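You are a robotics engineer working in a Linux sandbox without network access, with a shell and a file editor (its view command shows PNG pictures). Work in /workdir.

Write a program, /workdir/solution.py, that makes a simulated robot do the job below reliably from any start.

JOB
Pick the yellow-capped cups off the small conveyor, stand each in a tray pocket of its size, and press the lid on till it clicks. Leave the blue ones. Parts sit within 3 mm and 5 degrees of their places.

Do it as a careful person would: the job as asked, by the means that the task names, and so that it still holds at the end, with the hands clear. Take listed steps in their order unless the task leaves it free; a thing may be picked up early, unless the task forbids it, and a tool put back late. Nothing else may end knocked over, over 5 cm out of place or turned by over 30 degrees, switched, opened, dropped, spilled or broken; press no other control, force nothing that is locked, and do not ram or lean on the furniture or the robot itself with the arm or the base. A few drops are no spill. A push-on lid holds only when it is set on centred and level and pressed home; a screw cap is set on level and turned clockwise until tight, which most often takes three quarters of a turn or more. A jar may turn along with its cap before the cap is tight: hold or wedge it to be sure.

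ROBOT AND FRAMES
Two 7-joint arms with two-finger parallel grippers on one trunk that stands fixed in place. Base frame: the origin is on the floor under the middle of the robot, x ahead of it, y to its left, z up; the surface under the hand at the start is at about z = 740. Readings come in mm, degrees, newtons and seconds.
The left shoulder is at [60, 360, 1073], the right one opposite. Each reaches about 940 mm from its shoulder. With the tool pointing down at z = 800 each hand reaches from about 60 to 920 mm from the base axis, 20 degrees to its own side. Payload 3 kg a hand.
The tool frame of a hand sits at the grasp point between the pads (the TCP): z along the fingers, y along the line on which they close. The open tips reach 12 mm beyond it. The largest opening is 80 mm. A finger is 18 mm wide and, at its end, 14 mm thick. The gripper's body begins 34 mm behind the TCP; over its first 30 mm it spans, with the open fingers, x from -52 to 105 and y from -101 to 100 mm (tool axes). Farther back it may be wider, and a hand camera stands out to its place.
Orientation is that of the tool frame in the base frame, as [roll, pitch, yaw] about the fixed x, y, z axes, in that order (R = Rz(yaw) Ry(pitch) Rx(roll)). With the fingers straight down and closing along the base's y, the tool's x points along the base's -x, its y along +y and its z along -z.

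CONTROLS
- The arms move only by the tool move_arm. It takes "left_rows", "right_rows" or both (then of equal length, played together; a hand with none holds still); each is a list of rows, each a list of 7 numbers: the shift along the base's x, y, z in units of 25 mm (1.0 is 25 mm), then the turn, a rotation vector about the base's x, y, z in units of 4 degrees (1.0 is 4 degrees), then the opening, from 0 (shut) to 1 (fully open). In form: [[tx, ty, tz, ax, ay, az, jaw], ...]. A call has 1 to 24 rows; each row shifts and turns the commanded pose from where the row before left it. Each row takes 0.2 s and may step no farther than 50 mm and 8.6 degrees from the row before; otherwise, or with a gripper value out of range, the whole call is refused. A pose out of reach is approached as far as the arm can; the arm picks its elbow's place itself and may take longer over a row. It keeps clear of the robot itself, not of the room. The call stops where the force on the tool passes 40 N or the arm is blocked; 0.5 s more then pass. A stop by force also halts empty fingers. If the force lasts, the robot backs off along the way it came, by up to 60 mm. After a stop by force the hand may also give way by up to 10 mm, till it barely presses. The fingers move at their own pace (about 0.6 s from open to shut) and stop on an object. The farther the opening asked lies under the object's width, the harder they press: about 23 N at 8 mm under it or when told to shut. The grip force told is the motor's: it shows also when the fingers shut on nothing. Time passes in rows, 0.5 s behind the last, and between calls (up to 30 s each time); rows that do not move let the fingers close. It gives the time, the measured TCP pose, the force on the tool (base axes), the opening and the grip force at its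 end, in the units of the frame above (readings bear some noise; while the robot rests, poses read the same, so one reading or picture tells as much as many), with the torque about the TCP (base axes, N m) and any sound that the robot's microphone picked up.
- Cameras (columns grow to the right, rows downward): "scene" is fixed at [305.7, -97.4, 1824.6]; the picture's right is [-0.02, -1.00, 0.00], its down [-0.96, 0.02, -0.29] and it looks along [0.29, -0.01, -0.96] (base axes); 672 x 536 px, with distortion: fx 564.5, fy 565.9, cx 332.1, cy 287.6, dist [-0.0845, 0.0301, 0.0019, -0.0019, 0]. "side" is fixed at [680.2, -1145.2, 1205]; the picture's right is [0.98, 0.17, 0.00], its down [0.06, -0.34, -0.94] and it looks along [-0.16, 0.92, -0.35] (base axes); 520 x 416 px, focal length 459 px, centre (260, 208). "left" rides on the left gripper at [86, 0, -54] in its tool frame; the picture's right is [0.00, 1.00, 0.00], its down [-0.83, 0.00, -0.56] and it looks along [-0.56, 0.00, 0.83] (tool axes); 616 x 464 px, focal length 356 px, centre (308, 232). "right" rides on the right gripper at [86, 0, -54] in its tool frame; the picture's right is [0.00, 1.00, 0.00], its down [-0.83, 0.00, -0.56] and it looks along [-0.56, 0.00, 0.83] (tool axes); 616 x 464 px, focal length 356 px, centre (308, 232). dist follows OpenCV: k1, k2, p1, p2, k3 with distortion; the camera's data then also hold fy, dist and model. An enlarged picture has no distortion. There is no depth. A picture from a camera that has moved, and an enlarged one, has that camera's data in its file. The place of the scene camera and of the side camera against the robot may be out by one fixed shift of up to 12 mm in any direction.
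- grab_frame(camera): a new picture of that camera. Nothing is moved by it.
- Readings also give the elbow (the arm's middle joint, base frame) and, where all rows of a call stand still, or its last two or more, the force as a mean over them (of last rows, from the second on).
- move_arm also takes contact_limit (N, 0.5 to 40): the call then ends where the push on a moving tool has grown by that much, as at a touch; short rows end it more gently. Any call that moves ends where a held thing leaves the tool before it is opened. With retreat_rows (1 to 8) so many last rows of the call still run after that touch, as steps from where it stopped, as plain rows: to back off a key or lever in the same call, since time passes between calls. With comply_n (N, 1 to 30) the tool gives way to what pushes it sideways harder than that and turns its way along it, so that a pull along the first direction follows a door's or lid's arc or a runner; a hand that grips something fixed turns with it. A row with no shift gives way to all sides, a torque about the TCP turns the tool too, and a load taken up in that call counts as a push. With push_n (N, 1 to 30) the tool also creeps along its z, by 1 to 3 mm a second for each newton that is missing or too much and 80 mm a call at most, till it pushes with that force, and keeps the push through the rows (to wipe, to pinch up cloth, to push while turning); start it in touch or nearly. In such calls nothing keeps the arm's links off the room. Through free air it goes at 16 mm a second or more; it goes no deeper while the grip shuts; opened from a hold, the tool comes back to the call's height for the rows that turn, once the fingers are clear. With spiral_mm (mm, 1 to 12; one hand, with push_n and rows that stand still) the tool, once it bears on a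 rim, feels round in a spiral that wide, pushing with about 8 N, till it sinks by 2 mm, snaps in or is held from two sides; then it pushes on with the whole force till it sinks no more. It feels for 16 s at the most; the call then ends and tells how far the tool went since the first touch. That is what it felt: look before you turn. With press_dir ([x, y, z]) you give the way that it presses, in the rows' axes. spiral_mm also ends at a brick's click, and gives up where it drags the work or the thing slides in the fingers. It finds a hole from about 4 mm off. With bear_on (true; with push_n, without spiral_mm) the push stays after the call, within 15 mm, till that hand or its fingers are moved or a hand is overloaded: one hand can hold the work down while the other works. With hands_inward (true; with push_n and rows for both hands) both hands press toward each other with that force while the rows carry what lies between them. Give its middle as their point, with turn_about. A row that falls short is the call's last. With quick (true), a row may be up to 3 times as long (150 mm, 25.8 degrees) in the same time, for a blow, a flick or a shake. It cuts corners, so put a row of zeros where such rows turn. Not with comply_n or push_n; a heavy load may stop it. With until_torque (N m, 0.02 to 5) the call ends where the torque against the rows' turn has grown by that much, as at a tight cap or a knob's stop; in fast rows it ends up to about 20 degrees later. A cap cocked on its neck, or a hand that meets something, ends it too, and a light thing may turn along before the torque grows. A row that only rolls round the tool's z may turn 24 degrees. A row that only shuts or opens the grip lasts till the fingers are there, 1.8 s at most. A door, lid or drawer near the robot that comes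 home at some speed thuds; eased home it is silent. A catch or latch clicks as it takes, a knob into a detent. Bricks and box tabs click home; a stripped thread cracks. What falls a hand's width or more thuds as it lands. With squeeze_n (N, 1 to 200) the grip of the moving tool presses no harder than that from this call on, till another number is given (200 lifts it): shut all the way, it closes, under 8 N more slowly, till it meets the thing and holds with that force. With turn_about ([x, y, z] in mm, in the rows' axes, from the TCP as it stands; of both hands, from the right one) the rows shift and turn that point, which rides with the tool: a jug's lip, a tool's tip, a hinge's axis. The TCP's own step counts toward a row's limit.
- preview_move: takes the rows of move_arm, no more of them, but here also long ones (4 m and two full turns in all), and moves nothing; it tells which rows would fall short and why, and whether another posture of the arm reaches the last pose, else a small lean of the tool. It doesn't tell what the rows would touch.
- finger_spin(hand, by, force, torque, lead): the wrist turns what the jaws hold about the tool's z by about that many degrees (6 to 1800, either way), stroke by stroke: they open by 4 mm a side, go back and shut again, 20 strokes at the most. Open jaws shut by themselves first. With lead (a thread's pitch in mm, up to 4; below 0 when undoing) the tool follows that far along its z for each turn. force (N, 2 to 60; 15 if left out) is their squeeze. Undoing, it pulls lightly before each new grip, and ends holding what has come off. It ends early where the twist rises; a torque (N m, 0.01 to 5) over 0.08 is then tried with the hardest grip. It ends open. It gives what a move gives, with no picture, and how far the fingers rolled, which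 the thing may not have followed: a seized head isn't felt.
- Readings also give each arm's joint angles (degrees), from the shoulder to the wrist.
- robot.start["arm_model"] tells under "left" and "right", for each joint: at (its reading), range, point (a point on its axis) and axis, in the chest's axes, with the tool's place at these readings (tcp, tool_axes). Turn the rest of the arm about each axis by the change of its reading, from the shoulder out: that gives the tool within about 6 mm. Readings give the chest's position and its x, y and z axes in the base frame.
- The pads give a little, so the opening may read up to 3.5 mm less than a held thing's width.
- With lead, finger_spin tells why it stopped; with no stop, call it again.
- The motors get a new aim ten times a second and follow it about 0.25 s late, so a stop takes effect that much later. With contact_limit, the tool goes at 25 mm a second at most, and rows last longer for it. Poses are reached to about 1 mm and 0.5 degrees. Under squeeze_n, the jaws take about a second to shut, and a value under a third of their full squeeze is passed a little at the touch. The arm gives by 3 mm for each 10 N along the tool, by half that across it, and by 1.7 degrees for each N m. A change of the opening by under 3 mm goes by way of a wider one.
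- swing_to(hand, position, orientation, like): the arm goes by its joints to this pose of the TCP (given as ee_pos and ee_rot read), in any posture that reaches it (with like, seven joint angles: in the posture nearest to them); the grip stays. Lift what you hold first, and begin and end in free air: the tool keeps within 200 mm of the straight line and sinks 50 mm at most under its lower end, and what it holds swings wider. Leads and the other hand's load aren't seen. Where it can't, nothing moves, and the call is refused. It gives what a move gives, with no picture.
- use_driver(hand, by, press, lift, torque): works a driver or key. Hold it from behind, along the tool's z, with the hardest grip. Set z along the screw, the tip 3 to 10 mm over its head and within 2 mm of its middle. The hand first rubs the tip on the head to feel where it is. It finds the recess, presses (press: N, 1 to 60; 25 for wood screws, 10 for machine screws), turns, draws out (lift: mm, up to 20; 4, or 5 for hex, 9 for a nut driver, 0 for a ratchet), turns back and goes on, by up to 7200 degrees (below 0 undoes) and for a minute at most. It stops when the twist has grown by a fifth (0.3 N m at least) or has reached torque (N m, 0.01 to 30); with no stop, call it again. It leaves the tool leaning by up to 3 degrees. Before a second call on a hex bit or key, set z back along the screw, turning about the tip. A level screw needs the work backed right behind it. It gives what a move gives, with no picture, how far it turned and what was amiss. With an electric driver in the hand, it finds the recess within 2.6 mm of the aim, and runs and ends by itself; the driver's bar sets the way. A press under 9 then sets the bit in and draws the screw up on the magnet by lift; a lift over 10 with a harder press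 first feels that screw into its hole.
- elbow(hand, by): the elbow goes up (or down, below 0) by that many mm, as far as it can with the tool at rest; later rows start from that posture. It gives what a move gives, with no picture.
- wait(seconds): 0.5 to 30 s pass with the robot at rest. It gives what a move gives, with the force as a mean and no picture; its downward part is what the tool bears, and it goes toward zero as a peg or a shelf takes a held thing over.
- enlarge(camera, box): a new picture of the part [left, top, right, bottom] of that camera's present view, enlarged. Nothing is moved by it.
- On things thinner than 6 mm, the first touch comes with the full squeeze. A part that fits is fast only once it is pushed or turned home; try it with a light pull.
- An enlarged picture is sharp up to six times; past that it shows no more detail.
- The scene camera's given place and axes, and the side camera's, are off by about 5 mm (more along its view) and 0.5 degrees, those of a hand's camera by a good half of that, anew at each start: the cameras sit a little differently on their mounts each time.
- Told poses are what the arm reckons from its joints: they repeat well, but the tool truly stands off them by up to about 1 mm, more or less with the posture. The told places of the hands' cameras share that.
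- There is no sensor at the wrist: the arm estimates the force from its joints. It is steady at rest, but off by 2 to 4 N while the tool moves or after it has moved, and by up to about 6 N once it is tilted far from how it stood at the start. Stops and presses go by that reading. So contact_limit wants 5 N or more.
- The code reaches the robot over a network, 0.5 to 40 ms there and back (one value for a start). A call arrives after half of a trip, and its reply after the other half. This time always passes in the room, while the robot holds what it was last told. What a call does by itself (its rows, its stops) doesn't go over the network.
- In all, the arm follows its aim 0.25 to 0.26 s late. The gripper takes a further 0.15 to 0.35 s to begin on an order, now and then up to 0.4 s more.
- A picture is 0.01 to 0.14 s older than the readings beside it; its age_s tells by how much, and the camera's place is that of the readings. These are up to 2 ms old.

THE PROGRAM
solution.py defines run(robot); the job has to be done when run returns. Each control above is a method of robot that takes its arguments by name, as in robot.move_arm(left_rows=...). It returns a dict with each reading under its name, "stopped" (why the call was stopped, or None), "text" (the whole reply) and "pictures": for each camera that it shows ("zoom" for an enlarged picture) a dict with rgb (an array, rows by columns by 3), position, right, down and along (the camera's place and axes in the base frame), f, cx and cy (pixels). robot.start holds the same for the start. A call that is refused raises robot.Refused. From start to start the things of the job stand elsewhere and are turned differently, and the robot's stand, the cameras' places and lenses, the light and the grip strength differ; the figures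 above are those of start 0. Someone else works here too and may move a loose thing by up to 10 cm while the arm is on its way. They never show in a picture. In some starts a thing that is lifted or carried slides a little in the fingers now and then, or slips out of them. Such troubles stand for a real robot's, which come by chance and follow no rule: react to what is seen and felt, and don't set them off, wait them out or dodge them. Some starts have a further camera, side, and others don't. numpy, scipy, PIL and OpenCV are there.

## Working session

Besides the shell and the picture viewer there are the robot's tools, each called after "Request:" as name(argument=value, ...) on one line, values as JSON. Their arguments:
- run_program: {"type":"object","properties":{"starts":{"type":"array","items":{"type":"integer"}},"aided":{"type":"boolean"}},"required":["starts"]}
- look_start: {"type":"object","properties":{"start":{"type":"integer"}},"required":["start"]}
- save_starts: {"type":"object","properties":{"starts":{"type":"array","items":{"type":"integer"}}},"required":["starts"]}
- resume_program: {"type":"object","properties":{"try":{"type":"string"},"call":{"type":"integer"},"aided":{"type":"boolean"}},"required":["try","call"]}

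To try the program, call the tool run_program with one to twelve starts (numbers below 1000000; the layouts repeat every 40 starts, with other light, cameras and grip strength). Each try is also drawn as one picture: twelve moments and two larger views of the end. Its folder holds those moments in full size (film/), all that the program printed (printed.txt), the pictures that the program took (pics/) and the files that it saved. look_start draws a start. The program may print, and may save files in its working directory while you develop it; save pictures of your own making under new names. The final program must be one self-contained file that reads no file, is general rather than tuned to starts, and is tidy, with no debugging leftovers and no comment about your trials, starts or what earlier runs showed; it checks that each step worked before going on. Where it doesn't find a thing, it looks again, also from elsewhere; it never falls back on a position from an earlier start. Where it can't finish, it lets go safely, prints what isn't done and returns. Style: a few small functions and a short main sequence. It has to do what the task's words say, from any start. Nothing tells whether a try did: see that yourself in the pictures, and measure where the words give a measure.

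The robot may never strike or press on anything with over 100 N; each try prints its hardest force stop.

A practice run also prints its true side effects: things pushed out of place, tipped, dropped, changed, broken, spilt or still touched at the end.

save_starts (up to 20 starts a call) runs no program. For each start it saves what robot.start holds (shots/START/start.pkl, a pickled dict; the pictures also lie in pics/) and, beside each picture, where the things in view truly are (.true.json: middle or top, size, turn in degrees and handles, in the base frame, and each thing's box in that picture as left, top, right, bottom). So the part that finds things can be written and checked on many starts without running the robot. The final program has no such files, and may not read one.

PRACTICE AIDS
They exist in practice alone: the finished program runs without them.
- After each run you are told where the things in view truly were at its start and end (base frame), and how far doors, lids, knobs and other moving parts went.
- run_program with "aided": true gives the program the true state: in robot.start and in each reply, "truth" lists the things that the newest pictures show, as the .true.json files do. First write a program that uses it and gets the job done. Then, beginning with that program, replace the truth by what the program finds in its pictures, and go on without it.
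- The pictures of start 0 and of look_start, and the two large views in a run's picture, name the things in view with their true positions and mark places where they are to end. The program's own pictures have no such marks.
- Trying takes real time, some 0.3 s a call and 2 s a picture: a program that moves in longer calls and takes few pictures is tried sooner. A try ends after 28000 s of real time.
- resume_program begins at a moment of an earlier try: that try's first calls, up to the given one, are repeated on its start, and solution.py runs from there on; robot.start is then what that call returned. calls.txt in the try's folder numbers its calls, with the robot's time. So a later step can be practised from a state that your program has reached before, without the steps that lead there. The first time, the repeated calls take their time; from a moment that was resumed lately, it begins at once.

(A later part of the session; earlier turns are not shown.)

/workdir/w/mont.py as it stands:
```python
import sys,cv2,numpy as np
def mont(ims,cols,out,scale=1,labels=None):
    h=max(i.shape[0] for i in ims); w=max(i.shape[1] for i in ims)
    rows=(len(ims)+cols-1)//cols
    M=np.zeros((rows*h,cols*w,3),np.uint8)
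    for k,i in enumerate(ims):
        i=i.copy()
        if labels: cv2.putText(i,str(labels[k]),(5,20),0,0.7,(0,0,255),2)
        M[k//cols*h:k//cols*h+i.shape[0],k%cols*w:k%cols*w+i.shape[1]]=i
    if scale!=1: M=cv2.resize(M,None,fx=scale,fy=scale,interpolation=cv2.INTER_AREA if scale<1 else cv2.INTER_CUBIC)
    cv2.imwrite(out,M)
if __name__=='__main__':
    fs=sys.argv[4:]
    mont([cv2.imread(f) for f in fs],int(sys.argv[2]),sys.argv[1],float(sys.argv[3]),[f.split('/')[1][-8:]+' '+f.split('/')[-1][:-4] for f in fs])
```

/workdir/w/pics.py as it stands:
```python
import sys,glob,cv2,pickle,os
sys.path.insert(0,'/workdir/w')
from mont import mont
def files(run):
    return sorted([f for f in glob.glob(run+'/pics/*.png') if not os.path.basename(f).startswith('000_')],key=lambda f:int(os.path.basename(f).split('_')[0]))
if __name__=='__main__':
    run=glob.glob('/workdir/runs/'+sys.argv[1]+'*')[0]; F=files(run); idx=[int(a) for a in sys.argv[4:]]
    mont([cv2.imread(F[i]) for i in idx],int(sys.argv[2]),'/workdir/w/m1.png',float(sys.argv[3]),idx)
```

Request:
run_program(starts=[30,31,32,33,34,35,36,37,38,39])

```text
start 30: the program ran to its end; ended at 325 s after 206 calls; force stops 0; side effects: none; picture: runs/026_start30/film.png
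truly, at the start (base frame, mm): large yellow-capped cup middle [827.0, 50.0, 830.0], turned 28.0 degrees; large yellow-capped cup middle [779.0, -340.0, 828.0], turned -53.0 degrees; medium yellow-capped cup middle [743.0, 79.0, 826.0], turned 88.0 degrees; medium yellow-capped cup middle [812.0, -98.0, 823.0], turned 4.0 degrees; medium yellow-capped cup middle [801.0, -275.0, 823.0], turned 59.0 degrees; medium yellow-capped cup middle [773.0, -500.0, 823.0], turned 83.0 degrees; small yellow-capped cup middle [818.0, -150.0, 819.0], turned -80.0 degrees; small yellow-capped cup middle [830.0, -486.0, 819.0], turned -32.0 degrees; clear lid middle [481.0, 137.0, 783.0], turned -26.0 degrees; medium blue-capped cup middle [799.0, -20.0, 823.0], turned -90.0 degrees; scrap tray middle [620.0, -910.0, 757.0], turned -90.0 degrees
truly, at the end (base frame, mm): large yellow-capped cup middle [650.0, -133.0, 776.0], turned 24.0 degrees; large yellow-capped cup middle [591.0, -133.0, 776.0], turned -58.0 degrees; medium yellow-capped cup middle [590.0, -194.0, 771.0], turned 13.0 degrees; medium yellow-capped cup middle [591.0, -252.0, 771.0], turned 9.0 degrees; medium yellow-capped cup middle [651.0, -194.0, 771.0], turned 29.0 degrees; medium yellow-capped cup middle [650.0, -252.0, 771.0], turned 88.0 degrees; small yellow-capped cup middle [650.0, -308.0, 767.0], turned -61.0 degrees; small yellow-capped cup middle [590.0, -308.0, 767.0], turned -52.0 degrees; clear lid middle [616.0, -220.0, 789.0], turned -90.0 degrees
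Done: the cups are packed and the lid has clicked.

start 31: the program ran to its end; ended at 362 s after 210 calls; force stops 0; side effects: none; picture: runs/026_start31/film.png
truly, at the start (base frame, mm): large yellow-capped cup middle [788.0, 119.0, 828.0], turned -89.0 degrees; large yellow-capped cup middle [779.0, -340.0, 828.0], turned -53.0 degrees; medium yellow-capped cup middle [795.0, 47.0, 823.0], turned -10.0 degrees; medium yellow-capped cup middle [778.0, -142.0, 823.0], turned -85.0 degrees; medium yellow-capped cup middle [809.0, -275.0, 823.0], turned 58.0 degrees; medium yellow-capped cup middle [806.0, -477.0, 823.0], turned -171.0 degrees; small yellow-capped cup middle [789.0, -77.0, 819.0], turned -64.0 degrees; small yellow-capped cup middle [831.0, -553.0, 819.0], turned 52.0 degrees; clear lid middle [516.0, 137.0, 783.0], turned 122.0 degrees; medium blue-capped cup middle [799.0, -20.0, 823.0], turned -90.0 degrees
truly, at the end (base frame, mm): large yellow-capped cup middle [650.0, -132.0, 776.0], turned -49.0 degrees; large yellow-capped cup middle [591.0, -132.0, 776.0], turned -57.0 degrees; medium yellow-capped cup middle [591.0, -193.0, 771.0], turned -86.0 degrees; medium yellow-capped cup middle [649.0, -251.0, 771.0], turned -78.0 degrees; medium yellow-capped cup middle [651.0, -193.0, 771.0], turned 28.0 degrees; medium yellow-capped cup middle [591.0, -251.0, 771.0], turned -172.0 degrees; small yellow-capped cup middle [649.0, -306.0, 767.0], turned -56.0 degrees; small yellow-capped cup middle [590.0, -306.0, 767.0], turned 17.0 degrees; clear lid middle [616.0, -219.0, 789.0], turned 90.0 degrees
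Done: the cups are packed and the lid has clicked.

start 32: the program ran to its end; ended at 340 s after 209 calls; force stops 0; side effects: none; picture: runs/026_start32/film.png
truly, at the start (base frame, mm): large yellow-capped cup middle [713.0, 96.0, 830.0], turned -168.0 degrees; large yellow-capped cup middle [775.0, -453.0, 830.0], turned -51.0 degrees; medium yellow-capped cup middle [767.0, -39.0, 823.0], turned 87.0 degrees; medium yellow-capped cup middle [765.0, 163.0, 823.0], turned 133.0 degrees; medium yellow-capped cup middle [762.0, -285.0, 823.0], turned 48.0 degrees; medium yellow-capped cup middle [706.0, -489.0, 825.0], turned -41.0 degrees; small yellow-capped cup middle [728.0, -98.0, 819.0], turned 138.0 degrees; small yellow-capped cup middle [820.0, -535.0, 821.0], turned -148.0 degrees; clear lid middle [499.0, 175.0, 783.0], turned -39.0 degrees; medium blue-capped cup middle [749.0, 30.0, 823.0], turned -90.0 degrees; scrap tray middle [570.0, -860.0, 757.0], turned -90.0 degrees; small blue-capped cup middle [747.0, -165.0, 819.0], turned -70.0 degrees
truly, at the end (base frame, mm): large yellow-capped cup middle [601.0, -81.0, 776.0], turned -169.0 degrees; large yellow-capped cup middle [541.0, -81.0, 776.0], turned -44.0 degrees; medium yellow-capped cup middle [601.0, -200.0, 771.0], turned 82.0 degrees; medium yellow-capped cup middle [541.0, -200.0, 771.0], turned 94.0 degrees; medium yellow-capped cup middle [600.0, -142.0, 771.0], turned 62.0 degrees; medium yellow-capped cup middle [541.0, -143.0, 771.0], turned 1.0 degrees; small yellow-capped cup middle [601.0, -256.0, 767.0], turned 154.0 degrees; small yellow-capped cup middle [541.0, -257.0, 767.0], turned -126.0 degrees; clear lid middle [566.0, -169.0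, 789.0], turned -90.0 degrees; scrap tray middle [570.0, -860.0, 757.0], turned -90.0 degrees
Done: the cups are packed and the lid has clicked.

start 33: the program ran to its end; ended at 348 s after 228 calls; force stops 0; side effects: none; picture: runs/026_start33/film.png
truly, at the start (base frame, mm): large yellow-capped cup middle [738.0, 269.0, 828.0], turned -88.0 degrees; large yellow-capped cup middle [729.0, -190.0, 828.0], turned -53.0 degrees; medium yellow-capped cup middle [742.0, 207.0, 823.0], turned 97.0 degrees; medium yellow-capped cup middle [751.0, 66.0, 823.0], turned 25.0 degrees; medium yellow-capped cup middle [786.0, -426.0, 825.0], turned -99.0 degrees; medium yellow-capped cup middle [742.0, -352.0, 823.0], turned 2.0 degrees; small yellow-capped cup middle [797.0, -98.0, 822.0], turned 93.0 degrees; small yellow-capped cup middle [712.0, -449.0, 819.0], turned 23.0 degrees; clear lid middle [478.0, 251.0, 783.0], turned -53.0 degrees; black pocket tray middle [565.0, -70.0, 749.0], turned -90.0 degrees; large blue-capped cup middle [757.0, -260.0, 828.0], turned -50.0 degrees; small blue-capped cup middle [747.0, -65.0, 819.0], turned -70.0 degrees; medium blue-capped cup middle [749.0, 130.0, 823.0], turned -90.0 degrees
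truly, at the end (base frame, mm): large yellow-capped cup middle [541.0, 16.0, 776.0], turned -61.0 degrees; large yellow-capped cup middle [601.0, 16.0, 776.0], turned -53.0 degrees; medium yellow-capped cup middle [601.0, -104.0, 771.0], turned 103.0 degrees; medium yellow-capped cup middle [541.0, -104.0, 771.0], turned 26.0 degrees; medium yellow-capped cup middle [600.0, -46.0, 771.0], turned -128.0 degrees; medium yellow-capped cup middle [540.0, -46.0, 771.0], turned 99.0 degrees; small yellow-capped cup middle [601.0, -159.0, 767.0], turned 113.0 degrees; small yellow-capped cup middle [541.0, -160.0, 767.0], turned 35.0 degrees; clear lid middle [566.0, -72.0, 789.0], turned -90.0 degrees; scrap tray middle [570.0, -760.0, 757.0], turned -90.0 degrees
Looking again: the grip did not hold.
Done: the cups are packed and the lid has clicked.

start 34: the program ran to its end; ended at 416 s after 266 calls; force stops 0; side effects: none; picture: runs/026_start34/film.png
truly, at the start (base frame, mm): large yellow-capped cup middle [762.0, 163.0, 828.0], turned -86.0 degrees; large yellow-capped cup middle [771.0, -234.0, 828.0], turned 5.0 degrees; medium yellow-capped cup middle [722.0, 89.0, 823.0], turned -13.0 degrees; medium yellow-capped cup middle [741.0, -29.0, 823.0], turned 26.0 degrees; medium yellow-capped cup middle [707.0, -233.0, 825.0], turned -63.0 degrees; medium yellow-capped cup middle [746.0, -438.0, 823.0], turned 107.0 degrees; small yellow-capped cup middle [730.0, -89.0, 819.0], turned -74.0 degrees; small yellow-capped cup middle [772.0, -519.0, 819.0], turned -88.0 degrees; clear lid middle [401.0, 116.0, 783.0], turned 165.0 degrees; black pocket tray middle [565.0, -170.0, 749.0], turned -90.0 degrees; small blue-capped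 cup middle [747.0, -165.0, 819.0], turned -70.0 degrees; large blue-capped cup middle [757.0, -360.0, 828.0], turned -50.0 degrees; medium blue-capped cup middle [749.0, 30.0, 823.0], turned -90.0 degrees; cup kit leaflet middle [945.0, -264.0, 873.0], turned -93.0 degrees
truly, at the end (base frame, mm): large yellow-capped cup middle [541.0, -81.0, 776.0], turned -137.0 degrees; large yellow-capped cup middle [601.0, -81.0, 776.0], turned 4.0 degrees; medium yellow-capped cup middle [542.0, -201.0, 771.0], turned -13.0 degrees; medium yellow-capped cup middle [600.0, -200.0, 771.0], turned 38.0 degrees; medium yellow-capped cup middle [541.0, -143.0, 771.0], turned -15.0 degrees; medium yellow-capped cup middle [601.0, -143.0, 771.0], turned 48.0 degrees; small yellow-capped cup middle [600.0, -257.0, 767.0], turned -76.0 degrees; small yellow-capped cup middle [540.0, -256.0, 767.0], turned 33.0 degrees; clear lid middle [566.0, -169.0, 789.0], turned 90.0 degrees; scrap tray middle [570.0, -860.0, 757.0], turned -90.0 degrees
Looking again: the grip did not hold.
Looking again: what the hand held has slipped out.
Done: the cups are packed and the lid has clicked.

start 35: the program ran to its end; ended at 342 s after 218 calls; force stops 0; side effects: none; picture: runs/026_start35/film.png
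truly, at the start (base frame, mm): large yellow-capped cup middle [737.0, 79.0, 828.0], turned -84.0 degrees; large yellow-capped cup middle [729.0, -390.0, 828.0], turned -53.0 degrees; medium yellow-capped cup middle [760.0, 1.0, 823.0], turned 50.0 degrees; medium yellow-capped cup middle [740.0, -212.0, 823.0], turned -85.0 degrees; medium yellow-capped cup middle [733.0, -326.0, 823.0], turned 71.0 degrees; medium yellow-capped cup middle [751.0, -628.0, 823.0], turned -98.0 degrees; small yellow-capped cup middle [784.0, -121.0, 820.0], turned 92.0 degrees; small yellow-capped cup middle [730.0, -561.0, 819.0], turned 14.0 degrees; clear lid middle [555.0, 45.0, 783.0], turned -108.0 degrees; medium blue-capped cup middle [749.0, -70.0, 823.0], turned -90.0 degrees
truly, at the end (base frame, mm): large yellow-capped cup middle [601.0, -180.0, 776.0], turned -23.0 degrees; large yellow-capped cup middle [541.0, -180.0, 776.0], turned -57.0 degrees; medium yellow-capped cup middle [541.0, -244.0, 771.0], turned 41.0 degrees; medium yellow-capped cup middle [601.0, -301.0, 771.0], turned -85.0 degrees; medium yellow-capped cup middle [540.0, -301.0, 771.0], turned 102.0 degrees; medium yellow-capped cup middle [601.0, -243.0, 771.0], turned -67.0 degrees; small yellow-capped cup middle [600.0, -356.0, 767.0], turned 68.0 degrees; small yellow-capped cup middle [540.0, -356.0, 767.0], turned 35.0 degrees; clear lid middle [566.0, -269.0, 789.0], turned -90.0 degrees
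Looking again: a cup is not as it was seen before.
Done: the cups are packed and the lid has clicked.

start 36: the program ran to its end; ended at 360 s after 214 calls; force stops 0; side effects: none; picture: runs/026_start36/film.png
truly, at the start (base frame, mm): large yellow-capped cup middle [817.0, 215.0, 828.0], turned -80.0 degrees; large yellow-capped cup middle [779.0, -240.0, 828.0], turned -53.0 degrees; medium yellow-capped cup middle [817.0, 142.0, 823.0], turned -12.0 degrees; medium yellow-capped cup middle [800.0, 15.0, 823.0], turned 17.0 degrees; medium yellow-capped cup middle [813.0, -174.0, 823.0], turned 62.0 degrees; medium yellow-capped cup middle [783.0, -387.0, 823.0], turned 94.0 degrees; small yellow-capped cup middle [792.0, -62.0, 819.0], turned -99.0 degrees; small yellow-capped cup middle [799.0, -449.0, 819.0], turned -19.0 degrees; clear lid middle [542.0, 221.0, 783.0], turned -126.0 degrees; scrap tray middle [620.0, -810.0, 757.0], turned -90.0 degrees; medium blue-capped cup middle [799.0, 80.0, 823.0], turned -90.0 degrees
truly, at the end (base frame, mm): large yellow-capped cup middle [651.0, -33.0, 776.0], turned -116.0 degrees; large yellow-capped cup middle [592.0, -32.0, 776.0], turned -54.0 degrees; medium yellow-capped cup middle [592.0, -152.0, 771.0], turned -18.0 degrees; medium yellow-capped cup middle [651.0, -151.0, 771.0], turned 17.0 degrees; medium yellow-capped cup middle [592.0, -94.0, 771.0], turned 106.0 degrees; medium yellow-capped cup middle [652.0, -94.0, 771.0], turned 120.0 degrees; small yellow-capped cup middle [591.0, -208.0, 767.0], turned -99.0 degrees; small yellow-capped cup middle [651.0, -208.0, 767.0], turned -18.0 degrees; clear lid middle [616.0, -120.0, 789.0], turned -90.0 degrees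; scrap tray middle [620.0, -810.0, 757.0], turned -90.0 degrees
Done: the cups are packed and the lid has clicked.

start 37: the program ran to its end; ended at 325 s after 207 calls; force stops 0; side effects: none; picture: runs/026_start37/film.png
truly, at the start (base frame, mm): large yellow-capped cup middle [772.0, 180.0, 828.0], turned 136.0 degrees; large yellow-capped cup middle [729.0, -290.0, 828.0], turned -53.0 degrees; medium yellow-capped cup middle [753.0, 94.0, 823.0], turned -35.0 degrees; medium yellow-capped cup middle [763.0, -34.0, 823.0], turned 18.0 degrees; medium yellow-capped cup middle [759.0, -225.0, 823.0], turned 58.0 degrees; medium yellow-capped cup middle [758.0, -438.0, 823.0], turned 153.0 degrees; small yellow-capped cup middle [756.0, -91.0, 819.0], turned 113.0 degrees; small yellow-capped cup middle [756.0, -532.0, 819.0], turned 144.0 degrees; clear lid middle [486.0, 129.0, 783.0], turned 150.0 degrees; medium blue-capped cup middle [749.0, 30.0, 823.0], turned -90.0 degrees; small blue-capped cup middle [747.0, -165.0, 819.0], turned -70.0 degrees; black pocket tray middle [565.0, -170.0, 749.0], turned -90.0 degrees; large blue-capped cup middle [757.0, -360.0, 828.0], turned -50.0 degrees; cup kit leaflet middle [953.0, -145.0, 873.0], turned -92.0 degrees
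truly, at the end (base frame, mm): large yellow-capped cup middle [541.0, -82.0, 776.0], turned 95.0 degrees; large yellow-capped cup middle [601.0, -80.0, 776.0], turned -53.0 degrees; medium yellow-capped cup middle [541.0, -200.0, 771.0], turned -35.0 degrees; medium yellow-capped cup middle [601.0, -201.0, 771.0], turned 7.0 degrees; medium yellow-capped cup middle [540.0, -143.0, 771.0], turned 103.0 degrees; medium yellow-capped cup middle [600.0, -142.0, 771.0], turned 153.0 degrees; small yellow-capped cup middle [601.0, -257.0, 767.0], turned 113.0 degrees; small yellow-capped cup middle [541.0, -256.0, 767.0], turned 134.0 degrees; clear lid middle [566.0, -169.0, 789.0], turned 90.0 degrees; scrap tray middle [570.0, -860.0, 757.0], turned -90.0 degrees
Done: the cups are packed and the lid has clicked.

start 38: the program ran to its end; ended at 354 s after 215 calls; force stops 0; side effects: none; picture: runs/026_start38/film.png
truly, at the start (base frame, mm): large yellow-capped cup middle [751.0, 73.0, 828.0], turned -88.0 degrees; large yellow-capped cup middle [797.0, -623.0, 831.0], turned -99.0 degrees; medium yellow-capped cup middle [725.0, -13.0, 823.0], turned -154.0 degrees; medium yellow-capped cup middle [763.0, -133.0, 823.0], turned 26.0 degrees; medium yellow-capped cup middle [758.0, -366.0, 823.0], turned 65.0 degrees; medium yellow-capped cup middle [750.0, -538.0, 823.0], turned 168.0 degrees; small yellow-capped cup middle [765.0, -206.0, 819.0], turned 154.0 degrees; small yellow-capped cup middle [705.0, -615.0, 820.0], turned 37.0 degrees; clear lid middle [375.0, 35.0, 783.0], turned 4.0 degrees; medium blue-capped cup middle [749.0, -70.0, 823.0], turned -90.0 degrees; scrap tray middle [570.0, -960.0, 757.0], turned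 -90.0 degrees
truly, at the end (base frame, mm): large yellow-capped cup middle [597.0, -183.0, 776.0], turned -28.0 degrees; large yellow-capped cup middle [537.0, -183.0, 776.0], turned -99.0 degrees; medium yellow-capped cup middle [538.0, -245.0, 771.0], turned 141.0 degrees; medium yellow-capped cup middle [598.0, -302.0, 771.0], turned 21.0 degrees; medium yellow-capped cup middle [538.0, -303.0, 771.0], turned 55.0 degrees; medium yellow-capped cup middle [597.0, -245.0, 771.0], turned -152.0 degrees; small yellow-capped cup middle [536.0, -358.0, 767.0], turned 149.0 degrees; small yellow-capped cup middle [597.0, -359.0, 767.0], turned 37.0 degrees; clear lid middle [564.0, -270.0, 789.0], turned -90.0 degrees
Done: the cups are packed and the lid has clicked.

start 39: the program ran to its end; ended at 375 s after 242 calls; force stops 0; side effects: none; picture: runs/026_start39/film.png
truly, at the start (base frame, mm): large yellow-capped cup middle [727.0, 205.0, 828.0], turned -74.0 degrees; large yellow-capped cup middle [729.0, -190.0, 828.0], turned -53.0 degrees; medium yellow-capped cup middle [749.0, 1.0, 823.0], turned -98.0 degrees; medium yellow-capped cup middle [734.0, 73.0, 823.0], turned 152.0 degrees; medium yellow-capped cup middle [720.0, -125.0, 823.0], turned 61.0 degrees; medium yellow-capped cup middle [704.0, -440.0, 825.0], turned 121.0 degrees; small yellow-capped cup middle [779.0, 275.0, 819.0], turned 113.0 degrees; small yellow-capped cup middle [785.0, -436.0, 820.0], turned 160.0 degrees; clear lid middle [534.0, 268.0, 783.0], turned 168.0 degrees; black pocket tray middle [565.0, -70.0, 749.0], turned -90.0 degrees; small blue-capped cup middle [747.0, -65.0, 819.0], turned -70.0 degrees; large blue-capped cup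 middle [757.0, -260.0, 828.0], turned -50.0 degrees; medium blue-capped cup middle [749.0, 130.0, 823.0], turned -90.0 degrees; cup kit leaflet middle [928.0, -112.0, 873.0], turned -91.0 degrees
truly, at the end (base frame, mm): large yellow-capped cup middle [541.0, 18.0, 776.0], turned -69.0 degrees; large yellow-capped cup middle [601.0, 18.0, 776.0], turned -49.0 degrees; medium yellow-capped cup middle [541.0, -102.0, 771.0], turned -100.0 degrees; medium yellow-capped cup middle [601.0, -102.0, 771.0], turned 147.0 degrees; medium yellow-capped cup middle [541.0, -44.0, 771.0], turned 106.0 degrees; medium yellow-capped cup middle [601.0, -45.0, 771.0], turned 90.0 degrees; small yellow-capped cup middle [601.0, -158.0, 767.0], turned 84.0 degrees; small yellow-capped cup middle [541.0, -159.0, 767.0], turned 159.0 degrees; clear lid middle [566.0, -71.0, 789.0], turned 90.0 degrees; scrap tray middle [570.0, -760.0, 757.0], turned -90.0 degrees
Looking again: a cup is not as it was seen before.
Done: the cups are packed and the lid has clicked.
```

```bash
cd /workdir; ls runs/026_start34 runs/026_start34/film | head -30; grep -c -i "snap" runs/026*/calls.txt; grep -n -i "thud\|pop\|left the tool" runs/026*/calls.txt | cut -c1-220; tail -8 runs/026_start34/calls.txt | cut -c1-200; OMP_NUM_THREADS=1 python3 - <<'EOF'
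import sys,cv2
sys.path.insert(0,'/workdir/w')
from mont import mont
ims=[cv2.imread(f'/workdir/runs/026_start{s}/film.png')[600:1000,70:570] for s in range(30,40)]
import glob
ims=[cv2.imread(sorted(glob.glob(f'/workdir/runs/026_start{s}/film/*.png'))[-1])[40:420,80:620] for s in range(30,40)]
mont(ims,4,'/workdir/w/m1.png',0.8,list(range(30,40)))
EOF
md5sum solution.py
```

```text
runs/026_start34:
calls.txt
film
film.png
pics
printed.txt
solution.py

runs/026_start34/film:
00_0s.png
01_21s.png
02_49s.png
03_70s.png
04_98s.png
05_120s.png
06_153s.png
07_191s.png
08_240s.png
09_284s.png
10_358s.png
11_416s.png
runs/026_start30/calls.txt:0
runs/026_start31/calls.txt:0
runs/026_start32/calls.txt:0
runs/026_start33/calls.txt:0
runs/026_start34/calls.txt:0
runs/026_start35/calls.txt:0
runs/026_start36/calls.txt:0
runs/026_start37/calls.txt:0
runs/026_start38/calls.txt:0
runs/026_start39/calls.txt:0
259 402.5 s move_arm
260 405.0 s move_arm
261 407.7 s move_arm
262 408.6 s move_arm
263 409.3 s move_arm
264 412.2 s move_arm
265 412.3 s grab_frame
266 415.8 s move_arm
db3faa81217c8c8008ace0e84730b9fa  solution.py
```

View /workdir/w/m1.png

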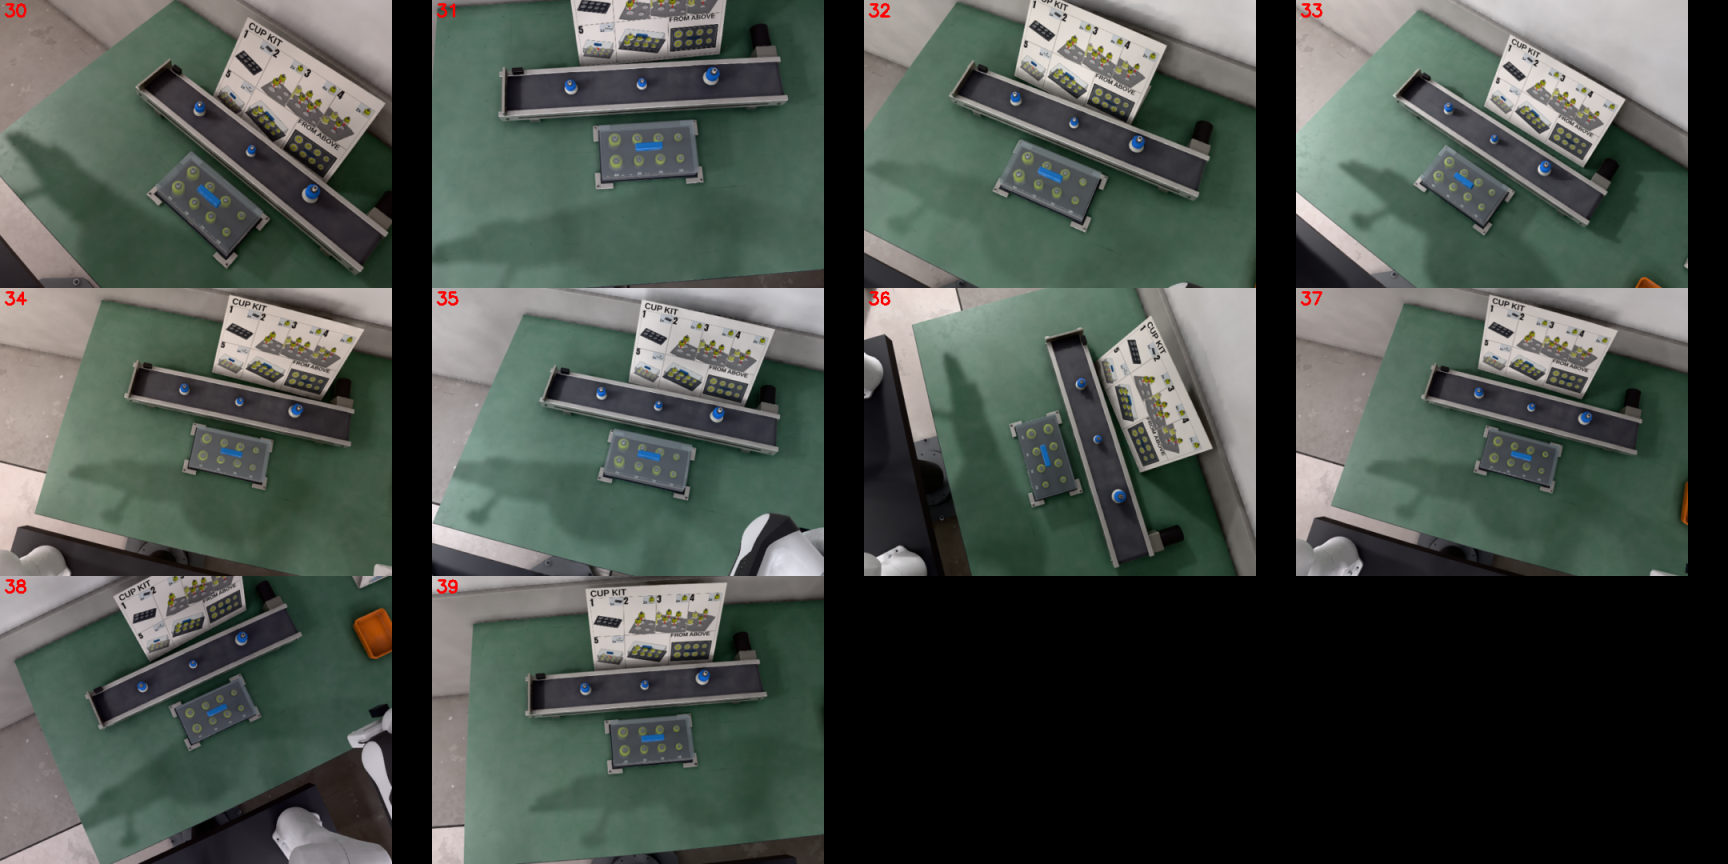

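```bash
cd /workdir; export OMP_NUM_THREADS=1; n=$(ls runs/026_start34/pics/*.png | grep -vc /000_); echo $n; python3 w/pics.py 026_start34 8 0.33 $(seq 14 $((n-1)))
```

```text
52
```

View /workdir/w/m1.png

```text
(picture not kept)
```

```bash
cd /workdir; md5sum solution.py w/sol.py runs/026_start39/solution.py; grep -c -i "truth\|pickle\|development\|open(" solution.py
```

```text
db3faa81217c8c8008ace0e84730b9fa  solution.py
db3faa81217c8c8008ace0e84730b9fa  w/sol.py
db3faa81217c8c8008ace0e84730b9fa  runs/026_start39/solution.py
0
```

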